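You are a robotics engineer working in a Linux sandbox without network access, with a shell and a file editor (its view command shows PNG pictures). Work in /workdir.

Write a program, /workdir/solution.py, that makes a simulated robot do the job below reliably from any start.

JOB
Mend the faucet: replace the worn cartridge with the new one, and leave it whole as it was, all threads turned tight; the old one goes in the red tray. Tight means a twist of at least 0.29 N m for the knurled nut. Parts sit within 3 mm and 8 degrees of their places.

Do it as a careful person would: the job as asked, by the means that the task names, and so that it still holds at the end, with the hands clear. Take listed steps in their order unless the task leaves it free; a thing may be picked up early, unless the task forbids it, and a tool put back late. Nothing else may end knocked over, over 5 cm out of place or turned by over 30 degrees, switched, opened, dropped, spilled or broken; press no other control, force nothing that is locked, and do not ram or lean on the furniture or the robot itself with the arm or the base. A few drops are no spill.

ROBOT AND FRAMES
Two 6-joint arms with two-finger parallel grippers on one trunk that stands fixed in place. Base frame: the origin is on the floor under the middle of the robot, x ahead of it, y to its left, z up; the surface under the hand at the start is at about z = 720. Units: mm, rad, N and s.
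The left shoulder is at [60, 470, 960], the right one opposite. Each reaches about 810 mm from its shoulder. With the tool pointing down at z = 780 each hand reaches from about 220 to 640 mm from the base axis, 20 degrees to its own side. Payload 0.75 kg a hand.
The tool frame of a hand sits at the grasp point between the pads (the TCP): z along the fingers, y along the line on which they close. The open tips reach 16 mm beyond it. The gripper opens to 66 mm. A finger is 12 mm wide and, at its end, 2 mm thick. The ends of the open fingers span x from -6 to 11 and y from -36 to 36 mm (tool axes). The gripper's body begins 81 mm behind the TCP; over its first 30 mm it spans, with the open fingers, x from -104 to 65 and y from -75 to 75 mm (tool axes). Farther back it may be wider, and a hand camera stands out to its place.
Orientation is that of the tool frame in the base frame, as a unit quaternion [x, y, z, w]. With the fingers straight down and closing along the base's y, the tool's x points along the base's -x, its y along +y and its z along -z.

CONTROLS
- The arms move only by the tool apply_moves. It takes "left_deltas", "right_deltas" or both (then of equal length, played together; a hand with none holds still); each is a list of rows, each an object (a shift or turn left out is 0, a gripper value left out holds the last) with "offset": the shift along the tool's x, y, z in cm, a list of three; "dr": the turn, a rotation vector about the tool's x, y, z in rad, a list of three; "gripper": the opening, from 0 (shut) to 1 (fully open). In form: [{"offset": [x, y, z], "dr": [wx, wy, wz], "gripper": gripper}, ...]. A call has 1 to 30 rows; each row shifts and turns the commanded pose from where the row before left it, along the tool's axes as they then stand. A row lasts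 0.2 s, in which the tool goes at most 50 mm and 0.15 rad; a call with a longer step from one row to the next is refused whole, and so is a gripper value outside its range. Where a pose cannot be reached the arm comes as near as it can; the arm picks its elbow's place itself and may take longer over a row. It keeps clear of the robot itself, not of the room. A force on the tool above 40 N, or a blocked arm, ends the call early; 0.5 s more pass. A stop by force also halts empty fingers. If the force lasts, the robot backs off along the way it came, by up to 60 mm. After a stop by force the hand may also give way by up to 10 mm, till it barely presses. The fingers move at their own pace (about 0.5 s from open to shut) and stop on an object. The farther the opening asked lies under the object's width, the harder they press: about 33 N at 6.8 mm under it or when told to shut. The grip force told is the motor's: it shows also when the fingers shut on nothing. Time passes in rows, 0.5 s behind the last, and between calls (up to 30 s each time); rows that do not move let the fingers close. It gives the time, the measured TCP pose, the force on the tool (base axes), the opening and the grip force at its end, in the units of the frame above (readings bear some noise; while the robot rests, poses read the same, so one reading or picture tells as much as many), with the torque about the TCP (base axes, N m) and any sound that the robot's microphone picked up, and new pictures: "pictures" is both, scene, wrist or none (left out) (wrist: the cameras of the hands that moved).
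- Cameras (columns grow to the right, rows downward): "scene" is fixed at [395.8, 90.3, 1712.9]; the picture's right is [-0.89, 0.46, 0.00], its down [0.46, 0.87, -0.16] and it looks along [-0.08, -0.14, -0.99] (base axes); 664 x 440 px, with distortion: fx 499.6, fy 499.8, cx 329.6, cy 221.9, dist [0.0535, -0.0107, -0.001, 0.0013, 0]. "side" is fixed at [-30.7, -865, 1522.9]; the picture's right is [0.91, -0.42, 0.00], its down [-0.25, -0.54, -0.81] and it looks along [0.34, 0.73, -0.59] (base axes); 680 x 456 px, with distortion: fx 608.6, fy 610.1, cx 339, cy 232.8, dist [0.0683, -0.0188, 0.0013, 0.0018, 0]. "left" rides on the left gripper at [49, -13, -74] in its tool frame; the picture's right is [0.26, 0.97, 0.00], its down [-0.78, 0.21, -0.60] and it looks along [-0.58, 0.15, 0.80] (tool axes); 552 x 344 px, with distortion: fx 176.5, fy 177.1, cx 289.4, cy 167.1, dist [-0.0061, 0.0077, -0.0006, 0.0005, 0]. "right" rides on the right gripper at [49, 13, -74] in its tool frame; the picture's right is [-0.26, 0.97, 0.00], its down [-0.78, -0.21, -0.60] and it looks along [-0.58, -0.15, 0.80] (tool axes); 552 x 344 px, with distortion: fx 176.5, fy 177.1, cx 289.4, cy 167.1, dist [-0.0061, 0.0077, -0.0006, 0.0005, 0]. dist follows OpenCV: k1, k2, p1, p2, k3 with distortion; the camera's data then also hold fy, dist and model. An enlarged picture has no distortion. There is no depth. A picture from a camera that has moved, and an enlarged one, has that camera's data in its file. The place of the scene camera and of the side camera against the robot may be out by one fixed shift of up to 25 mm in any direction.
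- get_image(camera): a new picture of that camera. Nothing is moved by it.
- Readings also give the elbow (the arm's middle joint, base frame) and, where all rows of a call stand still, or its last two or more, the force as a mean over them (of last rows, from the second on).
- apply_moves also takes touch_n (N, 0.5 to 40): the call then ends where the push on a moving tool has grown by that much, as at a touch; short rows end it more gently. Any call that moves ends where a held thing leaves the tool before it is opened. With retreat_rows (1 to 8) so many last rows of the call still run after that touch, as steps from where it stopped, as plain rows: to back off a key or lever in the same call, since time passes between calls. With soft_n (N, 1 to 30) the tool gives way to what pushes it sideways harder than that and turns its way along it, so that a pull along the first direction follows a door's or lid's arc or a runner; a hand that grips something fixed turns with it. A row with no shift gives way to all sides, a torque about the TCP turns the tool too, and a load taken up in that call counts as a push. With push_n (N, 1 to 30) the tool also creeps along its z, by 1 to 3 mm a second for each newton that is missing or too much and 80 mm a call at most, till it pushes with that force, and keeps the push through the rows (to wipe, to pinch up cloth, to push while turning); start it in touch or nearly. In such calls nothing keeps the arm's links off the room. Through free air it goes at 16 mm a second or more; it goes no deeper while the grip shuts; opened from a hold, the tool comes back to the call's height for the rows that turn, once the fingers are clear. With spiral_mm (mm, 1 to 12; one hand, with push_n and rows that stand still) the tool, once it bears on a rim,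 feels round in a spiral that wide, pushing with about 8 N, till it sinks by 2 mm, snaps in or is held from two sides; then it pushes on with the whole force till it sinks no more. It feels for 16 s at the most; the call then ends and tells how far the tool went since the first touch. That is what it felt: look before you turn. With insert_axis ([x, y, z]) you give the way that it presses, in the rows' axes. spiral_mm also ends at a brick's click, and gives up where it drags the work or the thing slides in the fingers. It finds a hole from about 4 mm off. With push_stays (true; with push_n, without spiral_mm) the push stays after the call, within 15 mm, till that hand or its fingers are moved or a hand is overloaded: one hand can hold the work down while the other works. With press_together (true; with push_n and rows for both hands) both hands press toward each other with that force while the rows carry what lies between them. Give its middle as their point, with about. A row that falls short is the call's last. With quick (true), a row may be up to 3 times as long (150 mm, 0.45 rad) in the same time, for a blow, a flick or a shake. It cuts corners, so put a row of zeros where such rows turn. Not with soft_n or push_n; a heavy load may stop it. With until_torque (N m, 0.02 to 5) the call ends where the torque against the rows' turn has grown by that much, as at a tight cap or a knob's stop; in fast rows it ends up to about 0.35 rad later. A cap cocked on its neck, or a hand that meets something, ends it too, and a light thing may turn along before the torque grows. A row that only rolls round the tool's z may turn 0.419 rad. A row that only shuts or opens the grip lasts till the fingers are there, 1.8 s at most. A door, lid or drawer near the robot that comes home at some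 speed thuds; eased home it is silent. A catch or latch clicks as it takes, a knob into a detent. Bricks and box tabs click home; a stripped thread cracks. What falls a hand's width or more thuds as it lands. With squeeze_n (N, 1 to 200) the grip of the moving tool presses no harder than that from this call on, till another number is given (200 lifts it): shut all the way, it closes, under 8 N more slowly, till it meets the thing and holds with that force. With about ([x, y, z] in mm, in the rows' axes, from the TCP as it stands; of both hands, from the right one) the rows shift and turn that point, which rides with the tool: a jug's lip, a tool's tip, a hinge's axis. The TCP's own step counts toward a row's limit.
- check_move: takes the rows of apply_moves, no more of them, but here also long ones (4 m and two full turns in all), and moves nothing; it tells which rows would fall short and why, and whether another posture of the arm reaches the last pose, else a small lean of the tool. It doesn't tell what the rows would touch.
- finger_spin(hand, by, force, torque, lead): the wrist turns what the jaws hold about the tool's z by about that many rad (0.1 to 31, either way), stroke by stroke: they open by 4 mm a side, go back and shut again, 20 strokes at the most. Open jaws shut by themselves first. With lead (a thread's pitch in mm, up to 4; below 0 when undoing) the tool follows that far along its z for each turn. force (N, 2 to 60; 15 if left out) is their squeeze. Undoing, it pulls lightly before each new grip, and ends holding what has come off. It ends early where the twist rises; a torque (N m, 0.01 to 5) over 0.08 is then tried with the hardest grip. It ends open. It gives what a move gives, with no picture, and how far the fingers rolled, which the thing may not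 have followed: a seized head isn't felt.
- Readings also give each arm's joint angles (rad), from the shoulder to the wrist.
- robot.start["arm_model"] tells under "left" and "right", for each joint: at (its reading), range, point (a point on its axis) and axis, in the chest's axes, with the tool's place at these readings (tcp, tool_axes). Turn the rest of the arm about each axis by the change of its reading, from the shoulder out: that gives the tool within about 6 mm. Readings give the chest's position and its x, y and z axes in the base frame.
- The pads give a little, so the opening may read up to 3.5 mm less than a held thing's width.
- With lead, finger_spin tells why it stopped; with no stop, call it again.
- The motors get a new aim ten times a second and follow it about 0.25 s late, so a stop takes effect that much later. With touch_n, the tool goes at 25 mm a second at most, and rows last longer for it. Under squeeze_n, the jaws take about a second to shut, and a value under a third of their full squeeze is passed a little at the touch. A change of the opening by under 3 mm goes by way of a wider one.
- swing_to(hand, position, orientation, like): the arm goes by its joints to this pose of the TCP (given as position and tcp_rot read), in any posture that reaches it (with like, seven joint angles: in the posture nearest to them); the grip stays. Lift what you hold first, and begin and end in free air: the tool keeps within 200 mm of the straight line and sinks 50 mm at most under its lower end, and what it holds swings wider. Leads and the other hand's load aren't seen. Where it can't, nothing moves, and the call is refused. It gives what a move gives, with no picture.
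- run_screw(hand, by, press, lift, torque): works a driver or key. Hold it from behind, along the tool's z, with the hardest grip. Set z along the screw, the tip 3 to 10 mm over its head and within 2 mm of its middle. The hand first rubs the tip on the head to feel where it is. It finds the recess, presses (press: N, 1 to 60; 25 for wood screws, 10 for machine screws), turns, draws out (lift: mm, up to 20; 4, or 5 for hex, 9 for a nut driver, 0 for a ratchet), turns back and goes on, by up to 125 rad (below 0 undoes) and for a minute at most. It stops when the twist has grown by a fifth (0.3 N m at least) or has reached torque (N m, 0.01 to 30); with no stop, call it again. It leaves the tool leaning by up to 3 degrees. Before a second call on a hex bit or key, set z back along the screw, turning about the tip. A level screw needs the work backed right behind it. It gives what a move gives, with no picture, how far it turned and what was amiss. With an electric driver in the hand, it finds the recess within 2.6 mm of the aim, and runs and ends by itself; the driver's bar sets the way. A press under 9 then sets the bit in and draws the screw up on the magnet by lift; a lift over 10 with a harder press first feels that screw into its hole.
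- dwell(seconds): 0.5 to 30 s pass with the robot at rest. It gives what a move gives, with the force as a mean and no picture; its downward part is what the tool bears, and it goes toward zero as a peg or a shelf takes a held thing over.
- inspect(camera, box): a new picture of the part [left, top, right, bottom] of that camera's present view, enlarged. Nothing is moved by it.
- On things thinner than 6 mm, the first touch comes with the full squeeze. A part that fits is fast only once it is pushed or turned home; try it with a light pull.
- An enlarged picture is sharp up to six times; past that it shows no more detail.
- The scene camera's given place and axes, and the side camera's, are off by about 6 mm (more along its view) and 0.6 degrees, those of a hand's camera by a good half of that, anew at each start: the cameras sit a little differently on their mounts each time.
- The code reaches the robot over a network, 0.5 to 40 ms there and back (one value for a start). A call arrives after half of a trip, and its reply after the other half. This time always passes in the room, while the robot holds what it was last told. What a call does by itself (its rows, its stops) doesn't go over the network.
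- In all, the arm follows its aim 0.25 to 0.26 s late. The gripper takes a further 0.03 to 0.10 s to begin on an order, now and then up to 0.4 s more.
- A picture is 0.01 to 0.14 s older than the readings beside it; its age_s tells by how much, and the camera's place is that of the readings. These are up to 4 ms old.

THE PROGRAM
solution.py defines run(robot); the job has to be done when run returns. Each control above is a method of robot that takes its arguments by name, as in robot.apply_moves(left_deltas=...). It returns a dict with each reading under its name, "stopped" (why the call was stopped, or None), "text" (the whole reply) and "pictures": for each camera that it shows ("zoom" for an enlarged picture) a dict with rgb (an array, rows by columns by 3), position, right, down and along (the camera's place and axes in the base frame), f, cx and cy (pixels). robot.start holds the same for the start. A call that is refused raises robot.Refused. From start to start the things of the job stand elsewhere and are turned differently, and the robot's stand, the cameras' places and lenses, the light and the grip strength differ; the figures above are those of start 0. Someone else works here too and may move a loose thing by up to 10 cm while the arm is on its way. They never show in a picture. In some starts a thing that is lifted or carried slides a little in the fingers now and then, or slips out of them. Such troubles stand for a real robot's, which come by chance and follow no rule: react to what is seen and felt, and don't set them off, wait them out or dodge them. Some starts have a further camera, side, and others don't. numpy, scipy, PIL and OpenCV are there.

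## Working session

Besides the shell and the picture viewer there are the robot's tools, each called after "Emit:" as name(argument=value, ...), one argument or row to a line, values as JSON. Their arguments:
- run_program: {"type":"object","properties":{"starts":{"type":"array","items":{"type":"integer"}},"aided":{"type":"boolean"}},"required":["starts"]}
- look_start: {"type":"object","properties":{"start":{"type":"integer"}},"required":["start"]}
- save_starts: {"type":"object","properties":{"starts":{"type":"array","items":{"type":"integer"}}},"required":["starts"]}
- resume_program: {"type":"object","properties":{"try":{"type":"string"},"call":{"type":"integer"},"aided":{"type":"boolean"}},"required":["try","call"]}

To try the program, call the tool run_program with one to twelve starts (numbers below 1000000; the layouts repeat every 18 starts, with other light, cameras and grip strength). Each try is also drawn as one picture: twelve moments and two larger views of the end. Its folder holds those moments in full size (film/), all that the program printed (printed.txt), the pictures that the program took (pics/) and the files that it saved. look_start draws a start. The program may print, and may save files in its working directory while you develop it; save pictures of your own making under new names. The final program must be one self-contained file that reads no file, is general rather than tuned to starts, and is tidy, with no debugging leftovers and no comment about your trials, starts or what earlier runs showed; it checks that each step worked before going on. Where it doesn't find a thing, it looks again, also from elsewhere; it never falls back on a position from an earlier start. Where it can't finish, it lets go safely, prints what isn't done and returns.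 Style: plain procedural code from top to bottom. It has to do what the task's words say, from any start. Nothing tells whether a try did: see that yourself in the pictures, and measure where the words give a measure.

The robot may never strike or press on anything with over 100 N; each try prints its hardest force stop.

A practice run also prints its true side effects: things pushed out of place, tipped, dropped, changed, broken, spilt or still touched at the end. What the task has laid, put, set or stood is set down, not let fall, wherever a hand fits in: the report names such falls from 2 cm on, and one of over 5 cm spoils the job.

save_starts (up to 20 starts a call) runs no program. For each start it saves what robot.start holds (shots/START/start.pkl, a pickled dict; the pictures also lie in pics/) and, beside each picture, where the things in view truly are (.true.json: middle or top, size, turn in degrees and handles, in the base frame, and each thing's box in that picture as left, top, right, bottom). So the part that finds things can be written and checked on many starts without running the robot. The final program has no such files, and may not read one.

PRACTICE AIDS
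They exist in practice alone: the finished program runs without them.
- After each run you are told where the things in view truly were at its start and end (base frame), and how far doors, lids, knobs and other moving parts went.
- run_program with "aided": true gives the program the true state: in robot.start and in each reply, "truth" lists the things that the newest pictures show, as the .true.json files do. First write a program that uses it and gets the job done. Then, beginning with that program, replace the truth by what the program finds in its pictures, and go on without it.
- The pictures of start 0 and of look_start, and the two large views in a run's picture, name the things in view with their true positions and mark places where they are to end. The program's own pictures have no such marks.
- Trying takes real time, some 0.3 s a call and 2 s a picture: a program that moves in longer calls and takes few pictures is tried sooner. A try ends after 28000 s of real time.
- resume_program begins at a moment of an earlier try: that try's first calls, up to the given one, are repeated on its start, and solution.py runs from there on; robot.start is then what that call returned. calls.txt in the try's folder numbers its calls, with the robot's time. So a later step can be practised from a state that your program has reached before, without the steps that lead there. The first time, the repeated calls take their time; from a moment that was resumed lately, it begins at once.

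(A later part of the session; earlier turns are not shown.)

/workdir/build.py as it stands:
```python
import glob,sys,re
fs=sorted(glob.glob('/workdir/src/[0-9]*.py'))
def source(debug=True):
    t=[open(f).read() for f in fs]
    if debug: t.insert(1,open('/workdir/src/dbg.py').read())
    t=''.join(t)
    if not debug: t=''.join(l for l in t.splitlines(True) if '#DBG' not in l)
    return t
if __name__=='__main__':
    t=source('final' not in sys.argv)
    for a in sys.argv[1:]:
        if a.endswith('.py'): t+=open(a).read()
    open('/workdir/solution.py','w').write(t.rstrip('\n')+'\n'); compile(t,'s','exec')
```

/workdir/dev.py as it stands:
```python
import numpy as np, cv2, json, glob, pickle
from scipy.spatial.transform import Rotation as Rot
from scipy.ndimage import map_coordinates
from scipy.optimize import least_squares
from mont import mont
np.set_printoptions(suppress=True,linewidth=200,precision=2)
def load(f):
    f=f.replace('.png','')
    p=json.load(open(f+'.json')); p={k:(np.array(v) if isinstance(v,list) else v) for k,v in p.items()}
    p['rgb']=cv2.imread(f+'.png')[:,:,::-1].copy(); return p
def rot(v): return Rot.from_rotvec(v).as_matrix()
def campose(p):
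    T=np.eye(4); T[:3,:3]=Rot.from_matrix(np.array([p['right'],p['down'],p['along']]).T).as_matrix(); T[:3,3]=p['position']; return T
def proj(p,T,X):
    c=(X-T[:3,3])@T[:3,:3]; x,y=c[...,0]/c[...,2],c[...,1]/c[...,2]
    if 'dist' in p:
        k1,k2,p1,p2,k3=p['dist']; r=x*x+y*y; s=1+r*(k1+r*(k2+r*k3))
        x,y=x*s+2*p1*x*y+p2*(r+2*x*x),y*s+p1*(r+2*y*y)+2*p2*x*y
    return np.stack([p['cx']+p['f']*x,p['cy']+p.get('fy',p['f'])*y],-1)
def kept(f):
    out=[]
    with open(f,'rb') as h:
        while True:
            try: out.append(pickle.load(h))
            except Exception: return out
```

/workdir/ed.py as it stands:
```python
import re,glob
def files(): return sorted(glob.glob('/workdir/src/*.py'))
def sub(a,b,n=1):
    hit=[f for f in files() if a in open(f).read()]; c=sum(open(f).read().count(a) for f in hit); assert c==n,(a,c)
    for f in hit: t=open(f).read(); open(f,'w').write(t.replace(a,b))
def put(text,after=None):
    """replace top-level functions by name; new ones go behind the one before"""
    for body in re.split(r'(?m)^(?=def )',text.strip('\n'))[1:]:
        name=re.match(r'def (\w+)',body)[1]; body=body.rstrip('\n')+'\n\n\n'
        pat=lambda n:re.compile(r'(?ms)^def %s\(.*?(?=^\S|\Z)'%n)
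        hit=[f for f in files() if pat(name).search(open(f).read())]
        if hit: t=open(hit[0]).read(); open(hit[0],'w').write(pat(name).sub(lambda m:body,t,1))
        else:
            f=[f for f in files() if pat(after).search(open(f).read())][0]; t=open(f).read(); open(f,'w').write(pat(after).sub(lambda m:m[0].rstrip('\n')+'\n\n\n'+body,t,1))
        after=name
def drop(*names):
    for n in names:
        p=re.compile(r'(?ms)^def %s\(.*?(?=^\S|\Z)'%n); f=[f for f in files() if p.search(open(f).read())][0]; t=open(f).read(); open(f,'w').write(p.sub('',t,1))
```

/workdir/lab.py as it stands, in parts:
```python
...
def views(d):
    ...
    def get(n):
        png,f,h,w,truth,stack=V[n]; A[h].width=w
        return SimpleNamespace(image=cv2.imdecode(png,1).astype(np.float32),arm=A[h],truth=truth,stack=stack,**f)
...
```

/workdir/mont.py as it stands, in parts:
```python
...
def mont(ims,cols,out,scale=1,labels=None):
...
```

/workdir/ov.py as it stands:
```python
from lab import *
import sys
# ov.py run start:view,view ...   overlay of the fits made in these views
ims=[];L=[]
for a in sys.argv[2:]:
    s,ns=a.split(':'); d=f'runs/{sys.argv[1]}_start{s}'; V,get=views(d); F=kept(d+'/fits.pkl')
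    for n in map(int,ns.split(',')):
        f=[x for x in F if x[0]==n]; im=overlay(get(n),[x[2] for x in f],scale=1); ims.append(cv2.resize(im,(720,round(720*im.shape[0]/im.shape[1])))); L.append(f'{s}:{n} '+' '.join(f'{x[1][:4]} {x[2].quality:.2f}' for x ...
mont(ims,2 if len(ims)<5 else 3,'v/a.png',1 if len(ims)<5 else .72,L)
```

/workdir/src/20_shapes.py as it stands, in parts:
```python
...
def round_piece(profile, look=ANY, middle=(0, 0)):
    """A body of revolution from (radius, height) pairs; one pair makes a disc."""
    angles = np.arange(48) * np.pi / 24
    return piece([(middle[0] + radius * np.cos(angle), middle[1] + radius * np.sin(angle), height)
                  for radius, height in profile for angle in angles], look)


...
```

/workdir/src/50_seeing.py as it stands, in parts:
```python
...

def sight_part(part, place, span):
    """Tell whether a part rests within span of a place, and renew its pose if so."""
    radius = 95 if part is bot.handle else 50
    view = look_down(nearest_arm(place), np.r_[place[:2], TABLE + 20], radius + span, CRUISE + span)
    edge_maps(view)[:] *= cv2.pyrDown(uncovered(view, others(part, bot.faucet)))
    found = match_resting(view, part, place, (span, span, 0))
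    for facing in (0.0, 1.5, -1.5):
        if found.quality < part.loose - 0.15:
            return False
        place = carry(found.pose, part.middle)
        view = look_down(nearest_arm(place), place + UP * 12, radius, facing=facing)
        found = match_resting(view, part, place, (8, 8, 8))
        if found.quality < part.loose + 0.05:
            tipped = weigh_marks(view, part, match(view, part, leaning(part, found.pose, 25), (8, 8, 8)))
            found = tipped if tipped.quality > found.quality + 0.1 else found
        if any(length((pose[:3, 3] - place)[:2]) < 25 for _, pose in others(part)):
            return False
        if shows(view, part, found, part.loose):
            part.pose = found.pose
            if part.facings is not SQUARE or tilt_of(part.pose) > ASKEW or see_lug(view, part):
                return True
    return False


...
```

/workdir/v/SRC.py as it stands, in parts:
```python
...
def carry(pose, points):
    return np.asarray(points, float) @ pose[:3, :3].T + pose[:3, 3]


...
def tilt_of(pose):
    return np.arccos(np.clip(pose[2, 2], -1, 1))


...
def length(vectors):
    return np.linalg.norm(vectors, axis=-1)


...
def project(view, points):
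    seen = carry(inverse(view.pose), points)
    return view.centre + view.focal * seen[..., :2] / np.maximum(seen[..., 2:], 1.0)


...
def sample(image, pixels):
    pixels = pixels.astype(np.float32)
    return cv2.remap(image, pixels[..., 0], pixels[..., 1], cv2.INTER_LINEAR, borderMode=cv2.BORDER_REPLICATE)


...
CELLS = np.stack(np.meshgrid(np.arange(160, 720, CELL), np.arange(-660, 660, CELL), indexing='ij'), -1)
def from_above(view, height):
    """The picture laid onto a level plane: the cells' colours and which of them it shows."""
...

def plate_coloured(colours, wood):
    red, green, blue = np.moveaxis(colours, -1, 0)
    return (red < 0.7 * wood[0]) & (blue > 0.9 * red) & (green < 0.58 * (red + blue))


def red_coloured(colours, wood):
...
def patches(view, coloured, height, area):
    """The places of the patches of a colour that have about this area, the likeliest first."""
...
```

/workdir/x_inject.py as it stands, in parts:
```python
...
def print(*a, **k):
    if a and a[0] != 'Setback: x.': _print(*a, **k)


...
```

Emit:
run_program(
  starts=[72,73,74,75,76,77,80,84,88,89],
  aided=true,
)

```text
start 72: the program ran to its end; ended at 431 s after 312 calls; force stops 0; side effects: none; picture: runs/033_start72/film.png
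truly, at the start (base frame, mm): new cartridge middle [328.0, -149.0, 758.0], turned -115.0 degrees; faucet handle middle [445.0, -52.0, 862.0], turned -90.0 degrees; dome cover middle [445.0, -86.0, 826.0], turned -90.0 degrees; scrap top [351.0, 254.0, 724.0], turned -74.0 degrees; spare faucet middle [445.0, -30.0, 770.0], turned -90.0 degrees; red tray middle [351.0, 254.0, 728.0], turned -74.0 degrees; white tray middle [371.0, -336.0, 728.0], turned -87.0 degrees; faucet leaflet middle [693.0, -21.0, 853.0], turned -79.0 degrees
truly, at the end (base frame, mm): new cartridge middle [328.0, -149.0, 758.0], turned -115.0 degrees; faucet handle middle [524.0, -431.0, 737.0], turned -90.0 degrees; knurled nut middle [445.0, -86.0, 824.0], turned -90.0 degrees; dome cover middle [370.0, -301.0, 749.0], turned 109.0 degrees; worn cartridge middle [444.0, -86.0, 824.0], turned -90.0 degrees; scrap top [351.0, 254.0, 724.0], turned -74.0 degrees; red tray middle [351.0, 254.0, 728.0], turned -74.0 degrees; white tray middle [371.0, -336.0, 728.0], turned -87.0 degrees; side rail middle [440.0, 561.0, 742.0], turned 0.0 degrees; spare faucet middle [445.0, -30.0, 770.0], turned -90.0 degrees; side rail middle [440.0, 615.0, 742.0], turned 0.0 degrees
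truly, parts that move: green welcome box left inner wall turns from 90 (shut) to 0 (open) degrees: 0 at the start, 0 to 0 on the way, 0 at the end; green welcome box left lid wing turns from 90 (shut) to 0 (open) degrees: 0 at the start, 0 to 0 on the way, 0 at the end; green welcome box left wall top turns from 90 (shut) to 0 (open) degrees: 0 at the start, 0 to 0 on the way, 0 at the end; green welcome box left back ear turns from 90 (shut) to 0 (open) degrees: 0 at the start, 0 to 0 on the way, 0 at the end; green welcome box left outer wall turns from 90 (shut) to 0 (open) degrees: -0 at the start, -0 to -0 on the way, -0 at the end; green welcome box left front ear turns from 90 (shut) to 0 (open) degrees: -0 at the start, -0 to -0 on the way, -0 at the end; green welcome box back wall turns from 90 (shut) to 0 (open) degrees: -0 at the start, -0 to -0 on the way, -0 at the end; green welcome box tuck flap turns from 90 (shut) to 0 (open) degrees: -0 at the start, -0 to -0 on the way, -0 at the end
DROP dome 237 [ 434. -353.  929.] ([370.0, -301.0, 749.0], 90)
Setback: the dome was not found.
Not done: take the dome off; take the nut off; take the ring off; put the worn cartridge in the red tray; fit the new cartridge; fit the ring; fit the nut; fit the dome; fit the handle; make sure that the worn cartridge is in the red tray.

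start 73: the program ran to its end; ended at 1503 s after 1033 calls; force stops 0; side effects: mx worn was dropped, not set down; picture: runs/033_start73/film.png
truly, at the start (base frame, mm): new cartridge middle [285.0, -169.0, 758.0], turned 55.0 degrees; faucet handle middle [445.0, -2.0, 862.0], turned -90.0 degrees; dome cover middle [445.0, -36.0, 826.0], turned -90.0 degrees; scrap top [348.0, 283.0, 724.0], turned -117.0 degrees; spare faucet middle [445.0, 20.0, 770.0], turned -90.0 degrees; red tray middle [348.0, 283.0, 728.0], turned -117.0 degrees
truly, at the end (base frame, mm): new cartridge middle [290.0, -170.0, 758.0], turned 54.0 degrees; pressure ring middle [493.0, -421.0, 726.0], turned -131.0 degrees; faucet handle middle [378.0, -219.0, 737.0], turned -90.0 degrees; knurled nut middle [399.0, -361.0, 734.0], turned 111.0 degrees; dome cover middle [288.0, -318.0, 739.0], turned -157.0 degrees; worn cartridge middle [188.0, -149.0, 737.0], turned -143.0 degrees; scrap top [348.0, 283.0, 724.0], turned -117.0 degrees; red tray middle [348.0, 283.0, 728.0], turned -117.0 degrees; spare faucet middle [445.0, 20.0, 770.0], turned -90.0 degrees
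truly, parts that move: green welcome box left inner wall turns from 90 (shut) to 0 (open) degrees: 0 at the start, 0 to 0 on the way, 0 at the end; green welcome box left wall top turns from 90 (shut) to 0 (open) degrees: 0 at the start, 0 to 0 on the way, 0 at the end; green welcome box left outer wall turns from 90 (shut) to 0 (open) degrees: -0 at the start, -0 to -0 on the way, -0 at the end; green welcome box left front ear turns from 90 (shut) to 0 (open) degrees: -0 at the start, -0 to -0 on the way, -0 at the end; green welcome box left back ear turns from 90 (shut) to 0 (open) degrees: 0 at the start, 0 to 0 on the way, 0 at the end; green welcome box left lid wing turns from 90 (shut) to 0 (open) degrees: 0 at the start, 0 to 0 on the way, 0 at the end
DROP handle 188 [ 417. -100.  919.] ([388.0, -180.0, 733.0], 176)
DROP dome 487 [ 340. -219.  930.] ([272.0, -128.0, 739.0], 180)
DROP nut 822 [436. -33. 890.] ([445.0, -36.0, 828.0], 0)
DROP worn c 1042 [399. -24. 868.] ([188.0, -149.0, 737.0], 90)
Setback: the worn cartridge is no longer where it was.
Setback: the worn cartridge is no longer where it was.
Setback: the worn cartridge is no longer where it was.
Setback: the worn cartridge is no longer where it was.
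Setback: the worn cartridge is no longer where it was.
Setback: the worn cartridge is no longer where it was.
Not done: put the worn cartridge in the red tray; fit the new cartridge; fit the ring; fit the nut; fit the dome; fit the handle; make sure that the worn cartridge is in the red tray.

start 74: the program ran to its end; ended at 1549 s after 1165 calls; force stops 0; side effects: mx nut was dropped, not set down; mx handle was dropped, not set down; picture: runs/033_start74/film.png
truly, at the start (base frame, mm): new cartridge middle [513.0, -166.0, 758.0], turned -83.0 degrees; faucet handle middle [395.0, -2.0, 862.0], turned -90.0 degrees; dome cover middle [395.0, -36.0, 826.0], turned -90.0 degrees; scrap top [483.0, 345.0, 724.0], turned -52.0 degrees; spare faucet middle [395.0, 20.0, 770.0], turned -90.0 degrees; white tray middle [333.0, -288.0, 728.0], turned -73.0 degrees; red tray middle [483.0, 345.0, 728.0], turned -52.0 degrees
truly, at the end (base frame, mm): new cartridge middle [394.0, -36.0, 824.0], turned -88.0 degrees; pressure ring middle [395.0, -36.0, 828.0], turned -28.0 degrees; faucet handle middle [510.0, -303.0, 737.0], turned -88.0 degrees; knurled nut middle [435.0, -562.0, 743.0], turned -142.0 degrees; dome cover middle [448.0, -424.0, 739.0], turned -135.0 degrees; worn cartridge middle [481.0, 342.0, 762.0], turned -91.0 degrees; scrap top [483.0, 345.0, 724.0], turned -52.0 degrees; white tray middle [341.0, -276.0, 728.0], turned -74.0 degrees; red tray middle [483.0, 345.0, 728.0], turned -52.0 degrees; tea packet middle [380.0, -591.0, 731.0], turned -82.0 degrees; side rail middle [390.0, 611.0, 742.0], turned 0.0 degrees
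truly, parts that move: green welcome box left inner wall turns from 90 (shut) to 0 (open) degrees: 0 at the start, 0 to 0 on the way, 0 at the end; green welcome box left back ear turns from 90 (shut) to 0 (open) degrees: 0 at the start, 0 to 0 on the way, 0 at the end; green welcome box left lid wing turns from 90 (shut) to 0 (open) degrees: 0 at the start, 0 to 0 on the way, 0 at the end; green welcome box left wall top turns from 90 (shut) to 0 (open) degrees: 0 at the start, 0 to 0 on the way, 0 at the end; green welcome box left outer wall turns from 90 (shut) to 0 (open) degrees: -0 at the start, -0 to -0 on the way, -0 at the end; green welcome box lid turns from 90 (shut) to 0 (open) degrees: -0 at the start, -0 to -0 on the way, -0 at the end; green welcome box tuck flap turns from 90 (shut) to 0 (open) degrees: -0 at the start, -0 to -0 on the way, -0 at the end; green welcome box left front ear turns from 90 (shut) to 0 (open) degrees: -0 at the start, -0 to -0 on the way, -0 at the end
DROP handle 158 [ 488. -279.  943.] ([347.0, -141.0, 741.0], 167)
DROP nut 698 [ 385. -105.  905.] ([386.0, -177.0, 734.0], 180)
Setback: the ring is no longer where it was.
DROP nut 1389 [ 355. -350.  898.] ([435.0, -562.0, 743.0], 90)
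Setback: the nut was not found.
Not done: fit the nut; fit the dome; fit the handle; make sure that the worn cartridge is in the red tray.

start 75: the program ran to its end; ended at 1853 s after 1531 calls; force stops 0; side effects: none; picture: runs/033_start75/film.png
truly, at the start (base frame, mm): new cartridge middle [284.0, -101.0, 758.0], turned 93.0 degrees; faucet handle middle [395.0, -52.0, 862.0], turned -90.0 degrees; dome cover middle [395.0, -86.0, 826.0], turned -90.0 degrees; scrap top [383.0, 197.0, 724.0], turned -82.0 degrees; red tray middle [383.0, 197.0, 728.0], turned -82.0 degrees; white tray middle [444.0, -307.0, 728.0], turned -89.0 degrees; spare faucet middle [395.0, -30.0, 770.0], turned -90.0 degrees; faucet leaflet middle [605.0, 20.0, 853.0], turned -94.0 degrees
truly, at the end (base frame, mm): new cartridge middle [394.0, -86.0, 824.0], turned -92.0 degrees; faucet handle middle [283.0, -280.0, 737.0], turned -89.0 degrees; knurled nut middle [395.0, -86.0, 824.0], turned 93.0 degrees; dome cover middle [154.0, -282.0, 745.0], turned 34.0 degrees; worn cartridge middle [379.0, 192.0, 762.0], turned -91.0 degrees; scrap top [383.0, 196.0, 724.0], turned -82.0 degrees; white tray middle [444.0, -308.0, 728.0], turned -89.0 degrees; red tray middle [383.0, 196.0, 728.0], turned -82.0 degrees; side rail middle [390.0, 561.0, 742.0], turned 0.0 degrees; spare faucet middle [395.0, -31.0, 770.0], turned -90.0 degrees; side rail middle [390.0, 615.0, 742.0], turned 0.0 degrees
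truly, parts that move: green welcome box left inner wall turns from 90 (shut) to 0 (open) degrees: 0 at the start, 0 to 0 on the way, 0 at the end; green welcome box left wall top turns from 90 (shut) to 0 (open) degrees: 0 at the start, 0 to 0 on the way, 0 at the end; green welcome box left outer wall turns from 90 (shut) to 0 (open) degrees: -0 at the start, -0 to -0 on the way, -0 at the end; green welcome box left lid wing turns from 90 (shut) to 0 (open) degrees: 0 at the start, 0 to 0 on the way, 0 at the end; green welcome box left back ear turns from 90 (shut) to 0 (open) degrees: 0 at the start, 0 to 0 on the way, 0 at the end; green welcome box tuck flap turns from 90 (shut) to 0 (open) degrees: -0 at the start, -0 to -0 on the way, -0 at the end; green welcome box lid turns from 90 (shut) to 0 (open) degrees: -0 at the start, -0 to -0 on the way, -0 at the end; green welcome box back wall turns from 90 (shut) to 0 (open) degrees: -0 at the start, -0 to -0 on the way, -0 at the end
DROP handle 187 [ 329. -218.  929.] ([317.0, -327.0, 733.0], 176)
DROP dome 474 [394. -79. 886.] ([395.0, -86.0, 827.0], 0)
DROP nut 670 [391. -80. 891.] ([395.0, -86.0, 828.0], 0)
DROP ring 810 [394. -80. 867.] ([395.0, -88.0, 838.0], 20)
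DROP new ca 1169 [281. -96. 818.] ([285.0, -106.0, 758.0], 0)
DROP ring 1312 [ 528. -525.  798.] ([520.0, -531.0, 726.0], 0)
DROP nut 1448 [ 436. -455.  860.] ([428.0, -460.0, 734.0], 0)
The nut holds against 0.66 N m.
DROP dome 1683 [ 368. -222.  895.] ([154.0, -282.0, 745.0], 90)
Setback: the dome was not found.
Not done: fit the dome; fit the handle; make sure that the worn cartridge is in the red tray.

start 76: the program ran to its end; ended at 1906 s after 1594 calls; force stops 2, the hardest at 40 N; side effects: none; picture: runs/033_start76/film.png
truly, at the start (base frame, mm): new cartridge middle [386.0, -237.0, 758.0], turned -1.0 degrees; faucet handle middle [445.0, -52.0, 862.0], turned -90.0 degrees; dome cover middle [445.0, -86.0, 826.0], turned -90.0 degrees; scrap top [315.0, 272.0, 724.0], turned -86.0 degrees; red tray middle [315.0, 272.0, 728.0], turned -86.0 degrees; spare faucet middle [445.0, -30.0, 770.0], turned -90.0 degrees
truly, at the end (base frame, mm): new cartridge middle [444.0, -86.0, 824.0], turned -92.0 degrees; faucet handle middle [446.0, -52.0, 862.0], turned -92.0 degrees; knurled nut middle [445.0, -86.0, 824.0], turned 107.0 degrees; dome cover middle [445.0, -86.0, 826.0], turned -88.0 degrees; worn cartridge middle [312.0, 265.0, 762.0], turned -91.0 degrees; scrap top [315.0, 273.0, 724.0], turned -86.0 degrees; red tray middle [315.0, 273.0, 728.0], turned -86.0 degrees; white tray middle [545.0, -349.0, 728.0], turned -114.0 degrees; side rail middle [440.0, 561.0, 742.0], turned 0.0 degrees; spare faucet middle [445.0, -31.0, 770.0], turned -90.0 degrees
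truly, parts that move: green welcome box left inner wall turns from 90 (shut) to 0 (open) degrees: 0 at the start, 0 to 0 on the way, 0 at the end; green welcome box left wall top turns from 90 (shut) to 0 (open) degrees: 0 at the start, 0 to 0 on the way, 0 at the end; green welcome box left back ear turns from 90 (shut) to 0 (open) degrees: 0 at the start, 0 to 0 on the way, 0 at the end; green welcome box left outer wall turns from 90 (shut) to 0 (open) degrees: -0 at the start, -0 to -0 on the way, -0 at the end; green welcome box left lid wing turns from 90 (shut) to 0 (open) degrees: 0 at the start, 0 to 0 on the way, 0 at the end
DROP handle 151 [ 374. -121.  922.] ([337.0, -85.0, 737.0], 89)
DROP dome 428 [ 413. -122.  900.] ([417.0, -131.0, 754.0], 0)
DROP nut 601 [441. -78. 867.] ([445.0, -86.0, 828.0], 0)
DROP ring 739 [ 445. -290.  932.] ([443.0, -299.0, 726.0], 0)
Setback: the fingers missed the ring.
DROP worn c 910 [356. -34. 892.] ([291.0, 181.0, 739.0], 90)
DROP new ca 1227 [ 387. -224.  797.] ([386.0, -236.0, 758.0], 0)
DROP ring 1364 [ 446. -462.  783.] ([438.0, -471.0, 726.0], 0)
DROP nut 1488 [ 359. -387.  787.] ([354.0, -395.0, 734.0], 0)
The nut holds against 0.57 N m.
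DROP dome 1718 [ 399. -140.  890.] ([424.0, -146.0, 754.0], 0)
The faucet is mended and the worn cartridge is in the red tray.

start 77: the program ran to its end; ended at 1423 s after 1241 calls; force stops 0; side effects: none; picture: runs/033_start77/film.png
truly, at the start (base frame, mm): new cartridge middle [450.0, -216.0, 758.0], turned 179.0 degrees; faucet handle middle [445.0, -52.0, 862.0], turned -90.0 degrees; dome cover middle [445.0, -86.0, 826.0], turned -90.0 degrees; scrap top [399.0, 251.0, 724.0], turned -80.0 degrees; spare faucet middle [445.0, -30.0, 770.0], turned -90.0 degrees; red tray middle [399.0, 251.0, 728.0], turned -80.0 degrees; faucet leaflet middle [645.0, 21.0, 853.0], turned -85.0 degrees
truly, at the end (base frame, mm): new cartridge middle [444.0, -86.0, 824.0], turned -90.0 degrees; pressure ring middle [446.0, -86.0, 828.0], turned -25.0 degrees; faucet handle middle [445.0, -52.0, 862.0], turned -90.0 degrees; dome cover middle [445.0, -86.0, 826.0], turned -90.0 degrees; worn cartridge middle [394.0, 249.0, 762.0], turned -91.0 degrees; scrap top [399.0, 251.0, 724.0], turned -80.0 degrees; red tray middle [399.0, 251.0, 728.0], turned -80.0 degrees; white tray middle [515.0, -357.0, 728.0], turned -56.0 degrees; side rail middle [440.0, 561.0, 742.0], turned 0.0 degrees; spare faucet middle [445.0, -31.0, 770.0], turned -90.0 degrees
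truly, parts that move: green welcome box left inner wall turns from 90 (shut) to 0 (open) degrees: 0 at the start, 0 to 0 on the way, 0 at the end; green welcome box left wall top turns from 90 (shut) to 0 (open) degrees: 0 at the start, 0 to 0 on the way, 0 at the end; green welcome box left back ear turns from 90 (shut) to 0 (open) degrees: 0 at the start, 0 to 0 on the way, 0 at the end; green welcome box left outer wall turns from 90 (shut) to 0 (open) degrees: -0 at the start, -0 to -0 on the way, -0 at the end; green welcome box left lid wing turns from 90 (shut) to 0 (open) degrees: 0 at the start, 0 to 0 on the way, 0 at the end
DROP dome 231 [446. -82. 876.] ([445.0, -86.0, 827.0], 0)
DROP nut 438 [ 354. -338.  939.] ([351.0, -341.0, 734.0], 0)
DROP ring 560 [ 430. -217.  915.] ([371.0, -228.0, 726.0], 180)
DROP new ca 831 [ 453. -217.  813.] ([454.0, -215.0, 758.0], 0)
DROP nut 1048 [ 337. -386.  890.] ([336.0, -389.0, 734.0], 0)
The nut holds against 0.62 N m.
The faucet is mended and the worn cartridge is in the red tray.

start 80: the program ran to its end; ended at 106 s after 76 calls; force stops 0; side effects: none; picture: runs/033_start80/film.png
truly, at the start (base frame, mm): new cartridge middle [287.0, -191.0, 758.0], turned -69.0 degrees; faucet handle middle [395.0, -102.0, 862.0], turned -90.0 degrees; dome cover middle [395.0, -136.0, 826.0], turned -90.0 degrees; scrap top [326.0, 256.0, 724.0], turned -110.0 degrees; spare faucet middle [395.0, -80.0, 770.0], turned -90.0 degrees; red tray middle [326.0, 256.0, 728.0], turned -110.0 degrees; faucet leaflet middle [664.0, -62.0, 853.0], turned -107.0 degrees; white tray middle [360.0, -346.0, 728.0], turned -59.0 degrees
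truly, at the end (base frame, mm): new cartridge middle [287.0, -191.0, 758.0], turned -69.0 degrees; faucet handle middle [395.0, -102.0, 862.0], turned -90.0 degrees; dome cover middle [395.0, -136.0, 826.0], turned -90.0 degrees; scrap top [326.0, 256.0, 724.0], turned -110.0 degrees; white tray middle [360.0, -346.0, 728.0], turned -59.0 degrees; red tray middle [326.0, 256.0, 728.0], turned -110.0 degrees; spare faucet middle [395.0, -80.0, 770.0], turned -90.0 degrees; side rail middle [390.0, 511.0, 742.0], turned 0.0 degrees; side rail middle [390.0, 565.0, 742.0], turned 0.0 degrees
Setback: the faucet was not found.
Not done: find the faucet and the new cartridge; take the handle off; take the dome off; take the nut off; take the ring off; put the worn cartridge in the red tray; fit the new cartridge; fit the ring; fit the nut; fit the dome; fit the handle; make sure that the worn cartridge is in the red tray.

start 84: the program ran to its end; ended at 1954 s after 1555 calls; force stops 0; side effects: mx handle was dropped, not set down; mx nut was dropped, not set down; picture: runs/033_start84/film.png
truly, at the start (base frame, mm): new cartridge middle [293.0, -103.0, 758.0], turned 161.0 degrees; faucet handle middle [445.0, 98.0, 862.0], turned -90.0 degrees; dome cover middle [445.0, 64.0, 826.0], turned -90.0 degrees; scrap top [486.0, 369.0, 724.0], turned -86.0 degrees; spare faucet middle [445.0, 120.0, 770.0], turned -90.0 degrees; white tray middle [472.0, -179.0, 728.0], turned -87.0 degrees; red tray middle [486.0, 369.0, 728.0], turned -86.0 degrees; faucet leaflet middle [704.0, 201.0, 853.0], turned -86.0 degrees
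truly, at the end (base frame, mm): new cartridge middle [444.0, 64.0, 824.0], turned -90.0 degrees; pressure ring middle [446.0, 63.0, 828.0], turned 149.0 degrees; faucet handle middle [227.0, 115.0, 737.0], turned -100.0 degrees; knurled nut middle [445.0, 64.0, 824.0], turned -52.0 degrees; dome cover middle [445.0, 64.0, 826.0], turned -139.0 degrees; worn cartridge middle [486.0, 368.0, 762.0], turned -90.0 degrees; scrap top [486.0, 369.0, 724.0], turned -85.0 degrees; tea packet middle [430.0, -490.0, 731.0], turned -82.0 degrees; white tray middle [472.0, -179.0, 728.0], turned -87.0 degrees; red tray middle [486.0, 369.0, 728.0], turned -85.0 degrees; green welcome box left inner wall middle [326.0, -587.0, 721.0], turned to 0.0 degrees (shut 90.0, open 0.0); chocolate packet middle [540.0, -510.0, 728.0], turned -95.0 degrees
truly, parts that move: green welcome box left inner wall turns from 90 (shut) to 0 (open) degrees: 0 at the start, 0 to 0 on the way, 0 at the end
DROP dome 266 [449.  65. 881.] ([448.0, 56.0, 850.0], 24)
DROP nut 534 [372. 331. 933.] ([489.0, 346.0, 738.0], 180)
DROP ring 656 [477. 228. 922.] ([514.0, 196.0, 726.0], 180)
DROP nut 1039 [331. 471. 874.] ([325.0, 469.0, 734.0], 180)
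The nut holds against 0.59 N m.
Setback: the fingers do not get down round the dome.
DROP handle 1587 [377. 115. 896.] ([227.0, 115.0, 737.0], 0)
Setback: the handle is no longer where it was.
Setback: the fingers do not get down round the handle.
Setback: the fingers do not get down round the handle.
Setback: the fingers do not get down round the handle.
Setback: the fingers do not get down round the handle.
Setback: the fingers do not get down round the handle.
Not done: fit the handle; make sure that the worn cartridge is in the red tray.

start 88: the program ran to its end; ended at 2020 s after 1671 calls; force stops 0; side effects: none; picture: runs/033_start88/film.png
truly, at the start (base frame, mm): new cartridge middle [450.0, -254.0, 762.0], turned -77.0 degrees; faucet handle middle [445.0, 48.0, 862.0], turned -90.0 degrees; dome cover middle [445.0, 14.0, 826.0], turned -90.0 degrees; scrap top [311.0, 306.0, 724.0], turned -96.0 degrees; spare faucet middle [445.0, 70.0, 770.0], turned -90.0 degrees; white tray middle [451.0, -254.0, 728.0], turned -77.0 degrees; faucet leaflet middle [666.0, -18.0, 853.0], turned -93.0 degrees; red tray middle [311.0, 306.0, 728.0], turned -96.0 degrees
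truly, at the end (base frame, mm): new cartridge middle [444.0, 14.0, 824.0], turned -92.0 degrees; faucet handle middle [446.0, 48.0, 863.0], turned -91.0 degrees; dome cover middle [445.0, 14.0, 826.0], turned -86.0 degrees; worn cartridge middle [311.0, 303.0, 762.0], turned -89.0 degrees; scrap top [311.0, 306.0, 724.0], turned -96.0 degrees; red tray middle [311.0, 306.0, 728.0], turned -96.0 degrees; white tray middle [452.0, -254.0, 728.0], turned -77.0 degrees; tea packet middle [430.0, -540.0, 731.0], turned -82.0 degrees; spare faucet middle [445.0, 70.0, 770.0], turned -90.0 degrees
truly, parts that move: green welcome box left inner wall turns from 90 (shut) to 0 (open) degrees: 0 at the start, 0 to 0 on the way, 0 at the end; green welcome box left wall top turns from 90 (shut) to 0 (open) degrees: 0 at the start, 0 to 0 on the way, 0 at the end
DROP handle 157 [441.   8. 879.] ([445.0, 48.0, 862.0], 3)
DROP dome 320 [443.   6. 885.] ([445.0, 14.0, 827.0], 0)
DROP nut 502 [444.   3. 850.] ([445.0, 14.0, 828.0], 0)
DROP ring 658 [442.   7. 865.] ([445.0, 14.0, 828.0], 0)
DROP worn c 804 [347. 223. 850.] ([344.0, 140.0, 745.0], 100)
DROP new ca 1107 [ 448. -259.  831.] ([451.0, -255.0, 762.0], 0)
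DROP ring 1310 [341. 145. 799.] ([342.0, 152.0, 726.0], 0)
DROP nut 1448 [466. 411. 770.] ([462.0, 418.0, 734.0], 0)
The nut holds against 0.59 N m.
DROP dome 1680 [300. 111. 822.] ([337.0, 78.0, 739.0], 0)
DROP handle 1831 [504. 300. 770.] ([485.0, 338.0, 737.0], 0)
The faucet is mended and the worn cartridge is in the red tray.

start 89: the program ran to its end; ended at 1610 s after 1283 calls; force stops 0; side effects: none; picture: runs/033_start89/film.png
truly, at the start (base frame, mm): new cartridge middle [467.0, -249.0, 758.0], turned 162.0 degrees; faucet handle middle [395.0, -102.0, 862.0], turned -90.0 degrees; dome cover middle [395.0, -136.0, 826.0], turned -90.0 degrees; scrap top [369.0, 240.0, 724.0], turned -87.0 degrees; spare faucet middle [395.0, -80.0, 770.0], turned -90.0 degrees; red tray middle [369.0, 240.0, 728.0], turned -87.0 degrees; white tray middle [421.0, -379.0, 728.0], turned -80.0 degrees; faucet leaflet middle [651.0, -36.0, 853.0], turned -77.0 degrees
truly, at the end (base frame, mm): new cartridge middle [393.0, -136.0, 824.0], turned -92.0 degrees; faucet handle middle [310.0, -529.0, 737.0], turned -90.0 degrees; knurled nut middle [395.0, -137.0, 824.0], turned -49.0 degrees; dome cover middle [192.0, -353.0, 739.0], turned -79.0 degrees; worn cartridge middle [361.0, 239.0, 762.0], turned -89.0 degrees; scrap top [369.0, 240.0, 724.0], turned -87.0 degrees; red tray middle [369.0, 240.0, 728.0], turned -87.0 degrees; side rail middle [390.0, 511.0, 742.0], turned 0.0 degrees; white tray middle [420.0, -379.0, 728.0], turned -80.0 degrees; spare faucet middle [395.0, -81.0, 770.0], turned -90.0 degrees; side rail middle [390.0, 565.0, 742.0], turned 0.0 degrees
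truly, parts that move: green welcome box left back ear turns from 90 (shut) to 0 (open) degrees: 0 at the start, 0 to 0 on the way, 0 at the end; green welcome box left lid wing turns from 90 (shut) to 0 (open) degrees: 0 at the start, 0 to 0 on the way, 0 at the end; green welcome box left inner wall turns from 90 (shut) to 0 (open) degrees: 0 at the start, 0 to 0 on the way, 0 at the end; green welcome box left wall top turns from 90 (shut) to 0 (open) degrees: 0 at the start, 0 to 0 on the way, 0 at the end; green welcome box left outer wall turns from 90 (shut) to 0 (open) degrees: -0 at the start, -0 to -0 on the way, -0 at the end; green welcome box back wall turns from 90 (shut) to 0 (open) degrees: -0 at the start, -0 to -0 on the way, -0 at the end; green welcome box lid turns from 90 (shut) to 0 (open) degrees: -0 at the start, -0 to -0 on the way, -0 at the end
DROP handle 172 [ 356. -357.  927.] ([659.0, -411.0, 737.0], 0)
DROP new ca 850 [ 473. -249.  799.] ([459.0, -247.0, 758.0], 0)
DROP ring 986 [ 566. -514.  765.] ([559.0, -513.0, 726.0], 0)
DROP nut 1116 [ 456. -537.  807.] ([449.0, -536.0, 734.0], 0)
The nut holds against 0.55 N m.
DROP dome 1353 [ 334. -214.  893.] ([192.0, -353.0, 739.0], 0)
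Setback: the dome is no longer where it was.
Setback: the dome is no longer where it was.
Setback: the dome is no longer where it was.
Setback: the dome is no longer where it was.
Setback: the dome is no longer where it was.
Setback: the dome is no longer where it was.
Not done: fit the dome; fit the handle; make sure that the worn cartridge is in the red tray.
```

```bash
cd /workdir && grep -v "^        \.\|travel\|set_aim" runs/033_start80/log.txt | head -24 | cut -c1-200; python3 ov.py 033 80:7,8,9,10
```

```text
mount right 0.82 [4.9 0.5 1.6]
mount right 0.8 [5.2 0.6 1.0]
mount right 0.82 [5.3 0.6 0.4]
mount left 0.83 [-1.2 -1.5 0.3]
mount left 0.9 [-1.3 -1.5 0.4]
mount left 0.91 [-1.2 -1.5 0.3]
MISHAP the faucet was not found Traceback (most recent call last):
  File "solution.py", line 1635, in persist
    step(*arguments)
    ~~~~^^^^^^^^^^^^
  File "solution.py", line 1605, in take_stock
    search('faucet', plate_coloured, 12, 130 * 150, study_faucet)
    ~~~~~~^^^^^^^^^^^^^^^^^^^^^^^^^^^^^^^^^^^^^^^^^^^^^^^^^^^^^^^
  File "solution.py", line 897, in search
    raise Lost(f'the {name} was not found')
<run_path>.Lost: the faucet was not found
Traceback (most recent call last):
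  File "/workdir/ov.py", line 6, in <module>
    s,ns=a.split(':'); d=f'runs/{sys.argv[1]}_start{s}'; V,get=views(d); F=kept(d+'/fits.pkl')
                                                                           ~~~~^^^^^^^^^^^^^^^
  File "/workdir/dev.py", line 22, in kept
    with open(f,'rb') as h:
         ~~~~^^^^^^^^
FileNotFoundError: [Errno 2] No such file or directory: 'runs/033_start80/fits.pkl'
```

View /workdir/v/a.png

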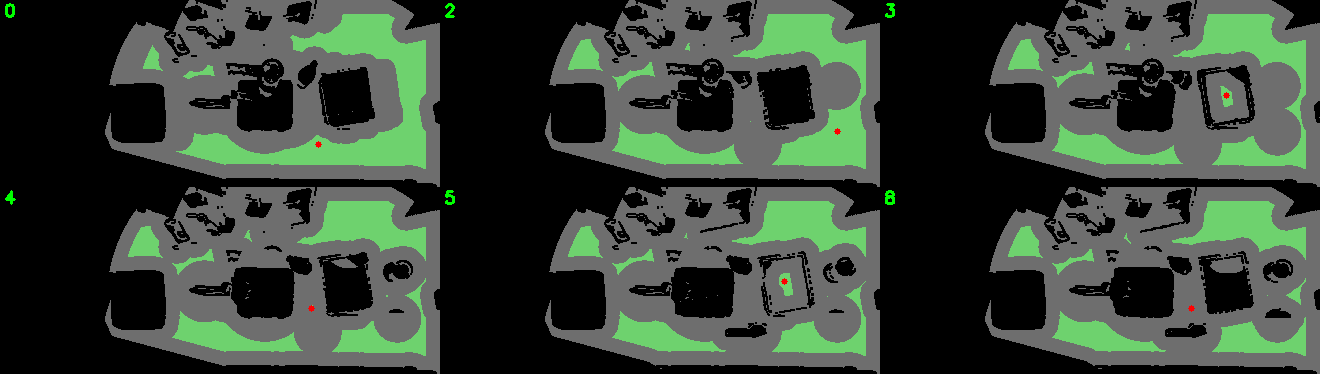

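```bash
cd /workdir && cat > g14.py <<'E'
import lab
from lab import *
import glob
AX={0:(445,-86),1:(445,-36),2:(395,-36),3:(395,-86),8:(395,-136),11:(495,-86),12:(445,64),16:(445,14)}
for k,l in ((0,(4,5,6,13,15)),(2,(7,9,10)),(3,(14,)),(8,(17,))):
    for j in l: AX[j]=AX[k]
D=[];done=set()
for d in sorted(glob.glob('runs/0[23]*_start*'))[::-1]:
    s=int(d.split('start')[1])
    if s in done or d[5:8] in('029','030'): continue
    try: V,get=views(d)
    except Exception: continue
    done.add(s)
    for n in V:
        if 'search' in V[n][5][-2:] or 'confirm' in V[n][5][-1:]:
            v=get(n); v.width=v.arm.width; v.image=v.image.astype(np.uint8); D.append((s,n,V[n][5],v,np.array(AX[s%18])))
pickle.dump(D,open('look.pkl','wb')); print(len(done),len(D))
ims=[];L=[];rows=[]
for s,n,st,v,ax in D:
    v.image=v.image.astype(np.float32); v.arm.width=v.width
    if n in(7,8) :
        c,sh=from_above(v,12); wood=np.median(c[sh],0); near=sh&(length(CELLS-ax)<75)
        if near.sum()<900: continue
        g=c[near]; p=np.median(g[g[:,0]<np.percentile(g[:,0],60)],0); rows.append((p[2]/p[0],s,v.arm.name,wood,p,p[0]/wood[0],(p/wood)[2]/(p/wood)[0],(p/wood)[1]/(p/wood)[0]))
    if s==80 and n in (7,11,13): ims.append(cv2.resize(v.image[:,:,::-1].astype(np.uint8),(480,250))); L.append(str(n))
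rows.sort(key=lambda r:r[0])
for r in rows[:5]+rows[-2:]+[r for r in rows if r[1]==80]: print(*[np.round(x,2) if not isinstance(x,str) else x for x in r])
print(np.percentile([r[5:] for r in rows],[0,5,50,95,100],axis=0).T)
mont(ims,3,'v/a.png',1,L)
E
python3 g14.py
```

```text
65 571
0.87 80 right [202.7  150.68 116.44] [75.32 65.98 65.49] 0.37 1.51 1.18
0.89 69 right [183.9  145.72 107.19] [68.44 63.13 60.97] 0.37 1.53 1.16
0.9 64 right [178.98 140.26 101.09] [66.25 62.07 59.51] 0.37 1.59 1.2
0.92 104 right [190.36 152.42 110.23] [71.16 68.06 65.68] 0.37 1.59 1.19
0.95 74 right [186.9  149.06 110.25] [70.95 68.62 67.65] 0.38 1.62 1.21
1.19 77 right [148.96 129.86 110.33] [51.87 54.65 61.72] 0.35 1.61 1.21
1.19 5 right [143.52 127.7  103.69] [49.95 54.62 59.61] 0.35 1.65 1.23
0.87 80 right [202.7  150.68 116.44] [75.32 65.98 65.49] 0.37 1.51 1.18
0.98 80 left [185.42 142.22 107.57] [66.05 62.32 64.55] 0.36 1.68 1.23
[[0.3  0.31 0.36 0.41 0.43]
 [1.47 1.51 1.6  1.68 1.76]
 [1.13 1.17 1.21 1.23 1.26]]
```

View /workdir/v/a.png

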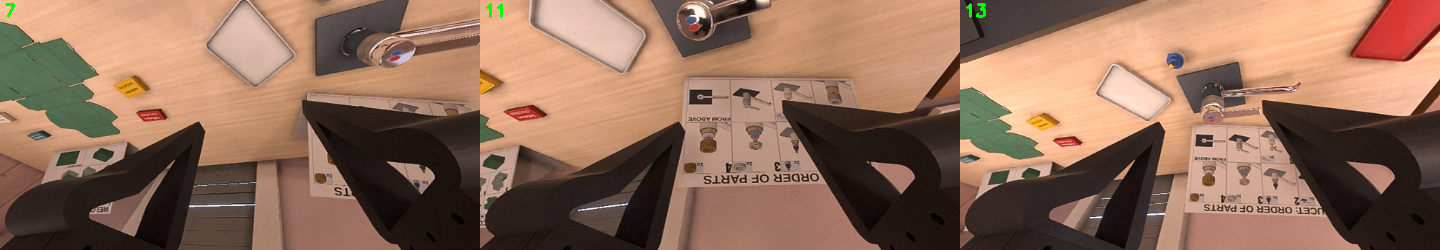

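```bash
cd /workdir && cat > e7.py <<'E'
from ed import *
put('''
def plate_coloured(colours, wood):
    red, green, blue = np.moveaxis(colours / wood, -1, 0)
    return (red < 0.7) & (blue > 1.28 * red) & (green < 0.53 * (red + blue))
''')
E
cat > g15.py <<'E'
import lab,glob
from lab import *
D=pickle.load(open('look.pkl','rb')); R={}
for s,n,st,v,ax in D:
    v.image=v.image.astype(np.float32); v.arm.width=v.width
    c,sh=from_above(v,12); near=sh&(length(CELLS-ax)<75)
    P=patches(v,plate_coloured,12,130*150); ok=[length(p[:2]-ax)<70 for p in P]
    R.setdefault(min(3,near.sum()//500),[]).append((any(ok[:2]),len(ok)-sum(ok)))
    if s==80 and n<15: print(n,near.sum(),ok,end='; ')
print()
for k,r in sorted(R.items()): print(k,len(r),np.mean(r,0))
E
python3 g15.py; python3 e7.py; python3 g15.py; cat > g16.py <<'E'
import lab,glob
from lab import *
R={}
for d in sorted(glob.glob('runs/02[5-8]*_start*')+glob.glob('runs/03[1-3]*_start*')):
    try: V,get=views(d); F=kept(d+'/fits.pkl')
    except Exception: continue
    seen=set(); first=None
    for n,name,f,args in F:
        if 'cartridge' in name and f.quality>.68 and tilt_of(f.pose)<.2 and n not in seen and args[1]!='held' and (args[1] is None or 'sight_part' in V[n][5]):
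            seen.add(n); v=get(n); neck=sample(v.image,project(v,carry(f.pose,round_piece([(11,38)]).corners)[None]))[0]
            dark,bright=np.percentile(neck.mean(1),(10,90)); r,_,b=np.median(neck,0); R.setdefault((name,args[1] is None),[]).append((b/r,bright/dark))
            if first is None and 'new' in name: first=(n,f.pose[:2,3])
    for n in V:
        if V[n][5][-1]=='confirm':
            v=get(n); c,sh=from_above(v,10); P=patches(v,red_coloured,10,130*160)
            if P:
                p=np.median(c[sh&(length(CELLS-P[0][:2])<45)],0); w=np.median(c[sh],0); R.setdefault('tray R/G G/B wood R/G G/B',[]).append((p[0]/p[1],p[1]/p[2],w[0]/w[1],w[1]/w[2]))
        if first and V[n][5][-1]=='search' and 14<n<first[0]:
            v=get(n); c,sh=from_above(v,40); near=length(CELLS-first[1])<20
            if sh[near].all():
                t=(c/np.median(c[sh],0))[near]; P=patches(v,blue_coloured,40,38*38); R.setdefault('blue tint, found',[]).append((np.median(t[:,2]/t[:,0]),any(length(p[:2]-first[1])<25 for p in P[:2])))
for k,r in R.items(): print(k,len(r),*np.percentile(r,[0,5,50,95,100],axis=0).T.round(2))
E
python3 g16.py
```

```text
7 1966 []; 8 950 []; 9 187 []; 10 0 []; 11 1766 []; 12 641 []; 13 1966 []; 14 1365 []; 
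0 101 [0. 0.]
1 42 [0.07 0.  ]
2 41 [0.66 0.  ]
3 387 [0.7 0. ]
7 1966 [np.True_]; 8 950 []; 9 187 []; 10 0 []; 11 1766 [np.True_]; 12 641 []; 13 1966 [np.True_]; 14 1365 [np.True_]; 
0 101 [0. 0.]
1 42 [0.07 0.  ]
2 41 [0.83 0.  ]
3 387 [0.88 0.  ]
('worn cartridge', True) 146 [0.33 0.4  0.47 0.54 0.58] [1.42 1.5  1.8  2.16 2.39]
('new cartridge', False) 190 [1.64 1.79 2.12 2.47 2.67] [1.18 1.25 1.43 1.75 2.09]
blue tint, found 37 [1.53 1.57 1.85 2.09 2.14] [0. 1. 1. 1. 1.]
tray R/G G/B wood R/G G/B 125 [2.16 2.25 2.43 2.64 2.68] [1.02 1.04 1.1  1.16 1.23] [1.13 1.15 1.21 1.28 1.3 ] [1.14 1.15 1.24 1.36 1.39]
('worn cartridge', False) 188 [0.27 0.42 0.49 0.56 0.75] [ 1.31  1.42  1.64  2.09 16.61]
('new cartridge', True) 34 [0.56 1.69 2.36 2.9  3.04] [ 1.43  1.44  1.75  2.21 18.88]
```

```bash
cd /workdir && cat > g15.py <<'E'
import lab,glob
from lab import *
D=pickle.load(open('look.pkl','rb')); R={}; ims=[];L=[]; B={}
for s,n,st,v,ax in D:
    v.image=v.image.astype(np.float32); v.arm.width=v.width
    c,sh=from_above(v,12); near=sh&(length(CELLS-ax)<75)
    if n<26 and st[-1]=='search':
        P=patches(v,plate_coloured,12,130*150); ok=[length(p[:2]-ax)<70 for p in P]
        if near.sum()>1500:
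            R.setdefault('early',[]).append(any(ok[:2]))
            if not any(ok[:2]):
                im=(c*sh[...,None]).clip(0,255)[...,::-1].astype(np.uint8); im[plate_coloured(c,np.median(c[sh],0))&sh,1]=200; ims.append(im[::-1,::-1].copy()); L.append(f'{s}:{n}')
        if n>14 and s!=80:
            for th in (1.7,1.85,2.1,2.4,2.7):
                f=lambda c,w: ndimage.binary_closing((c/w)[...,2]>th*(c/w)[...,0],iterations=2)
                P=patches(v,f,40,38*38); B.setdefault(th,{}).setdefault(s,[]).append(len(P))
print(np.mean(R['early']),len(R['early']))
for th,b in B.items(): print(th,len(b),np.bincount([x[-1] for x in b.values()]),np.bincount([len(x) for x in b.values()]))
mont(ims[:6],3,'v/a.png',1,L[:6]); print(L)
E
python3 g15.py
```

```text
0.9538461538461539 130
1.7 40 [ 0 29  7  2  2] [ 0 24  0  8  0  1  0  7]
1.85 40 [ 0 38  2] [ 0 24  0  8  0  1  0  7]
2.1 40 [ 7 33] [ 0 24  0  8  0  1  0  7]
2.4 40 [18 22] [ 0 24  0  8  0  1  0  7]
2.7 40 [27 13] [ 0 24  0  8  0  1  0  7]
['75:18', '74:18', '73:22', '110:18', '100:18', '64:18']
```

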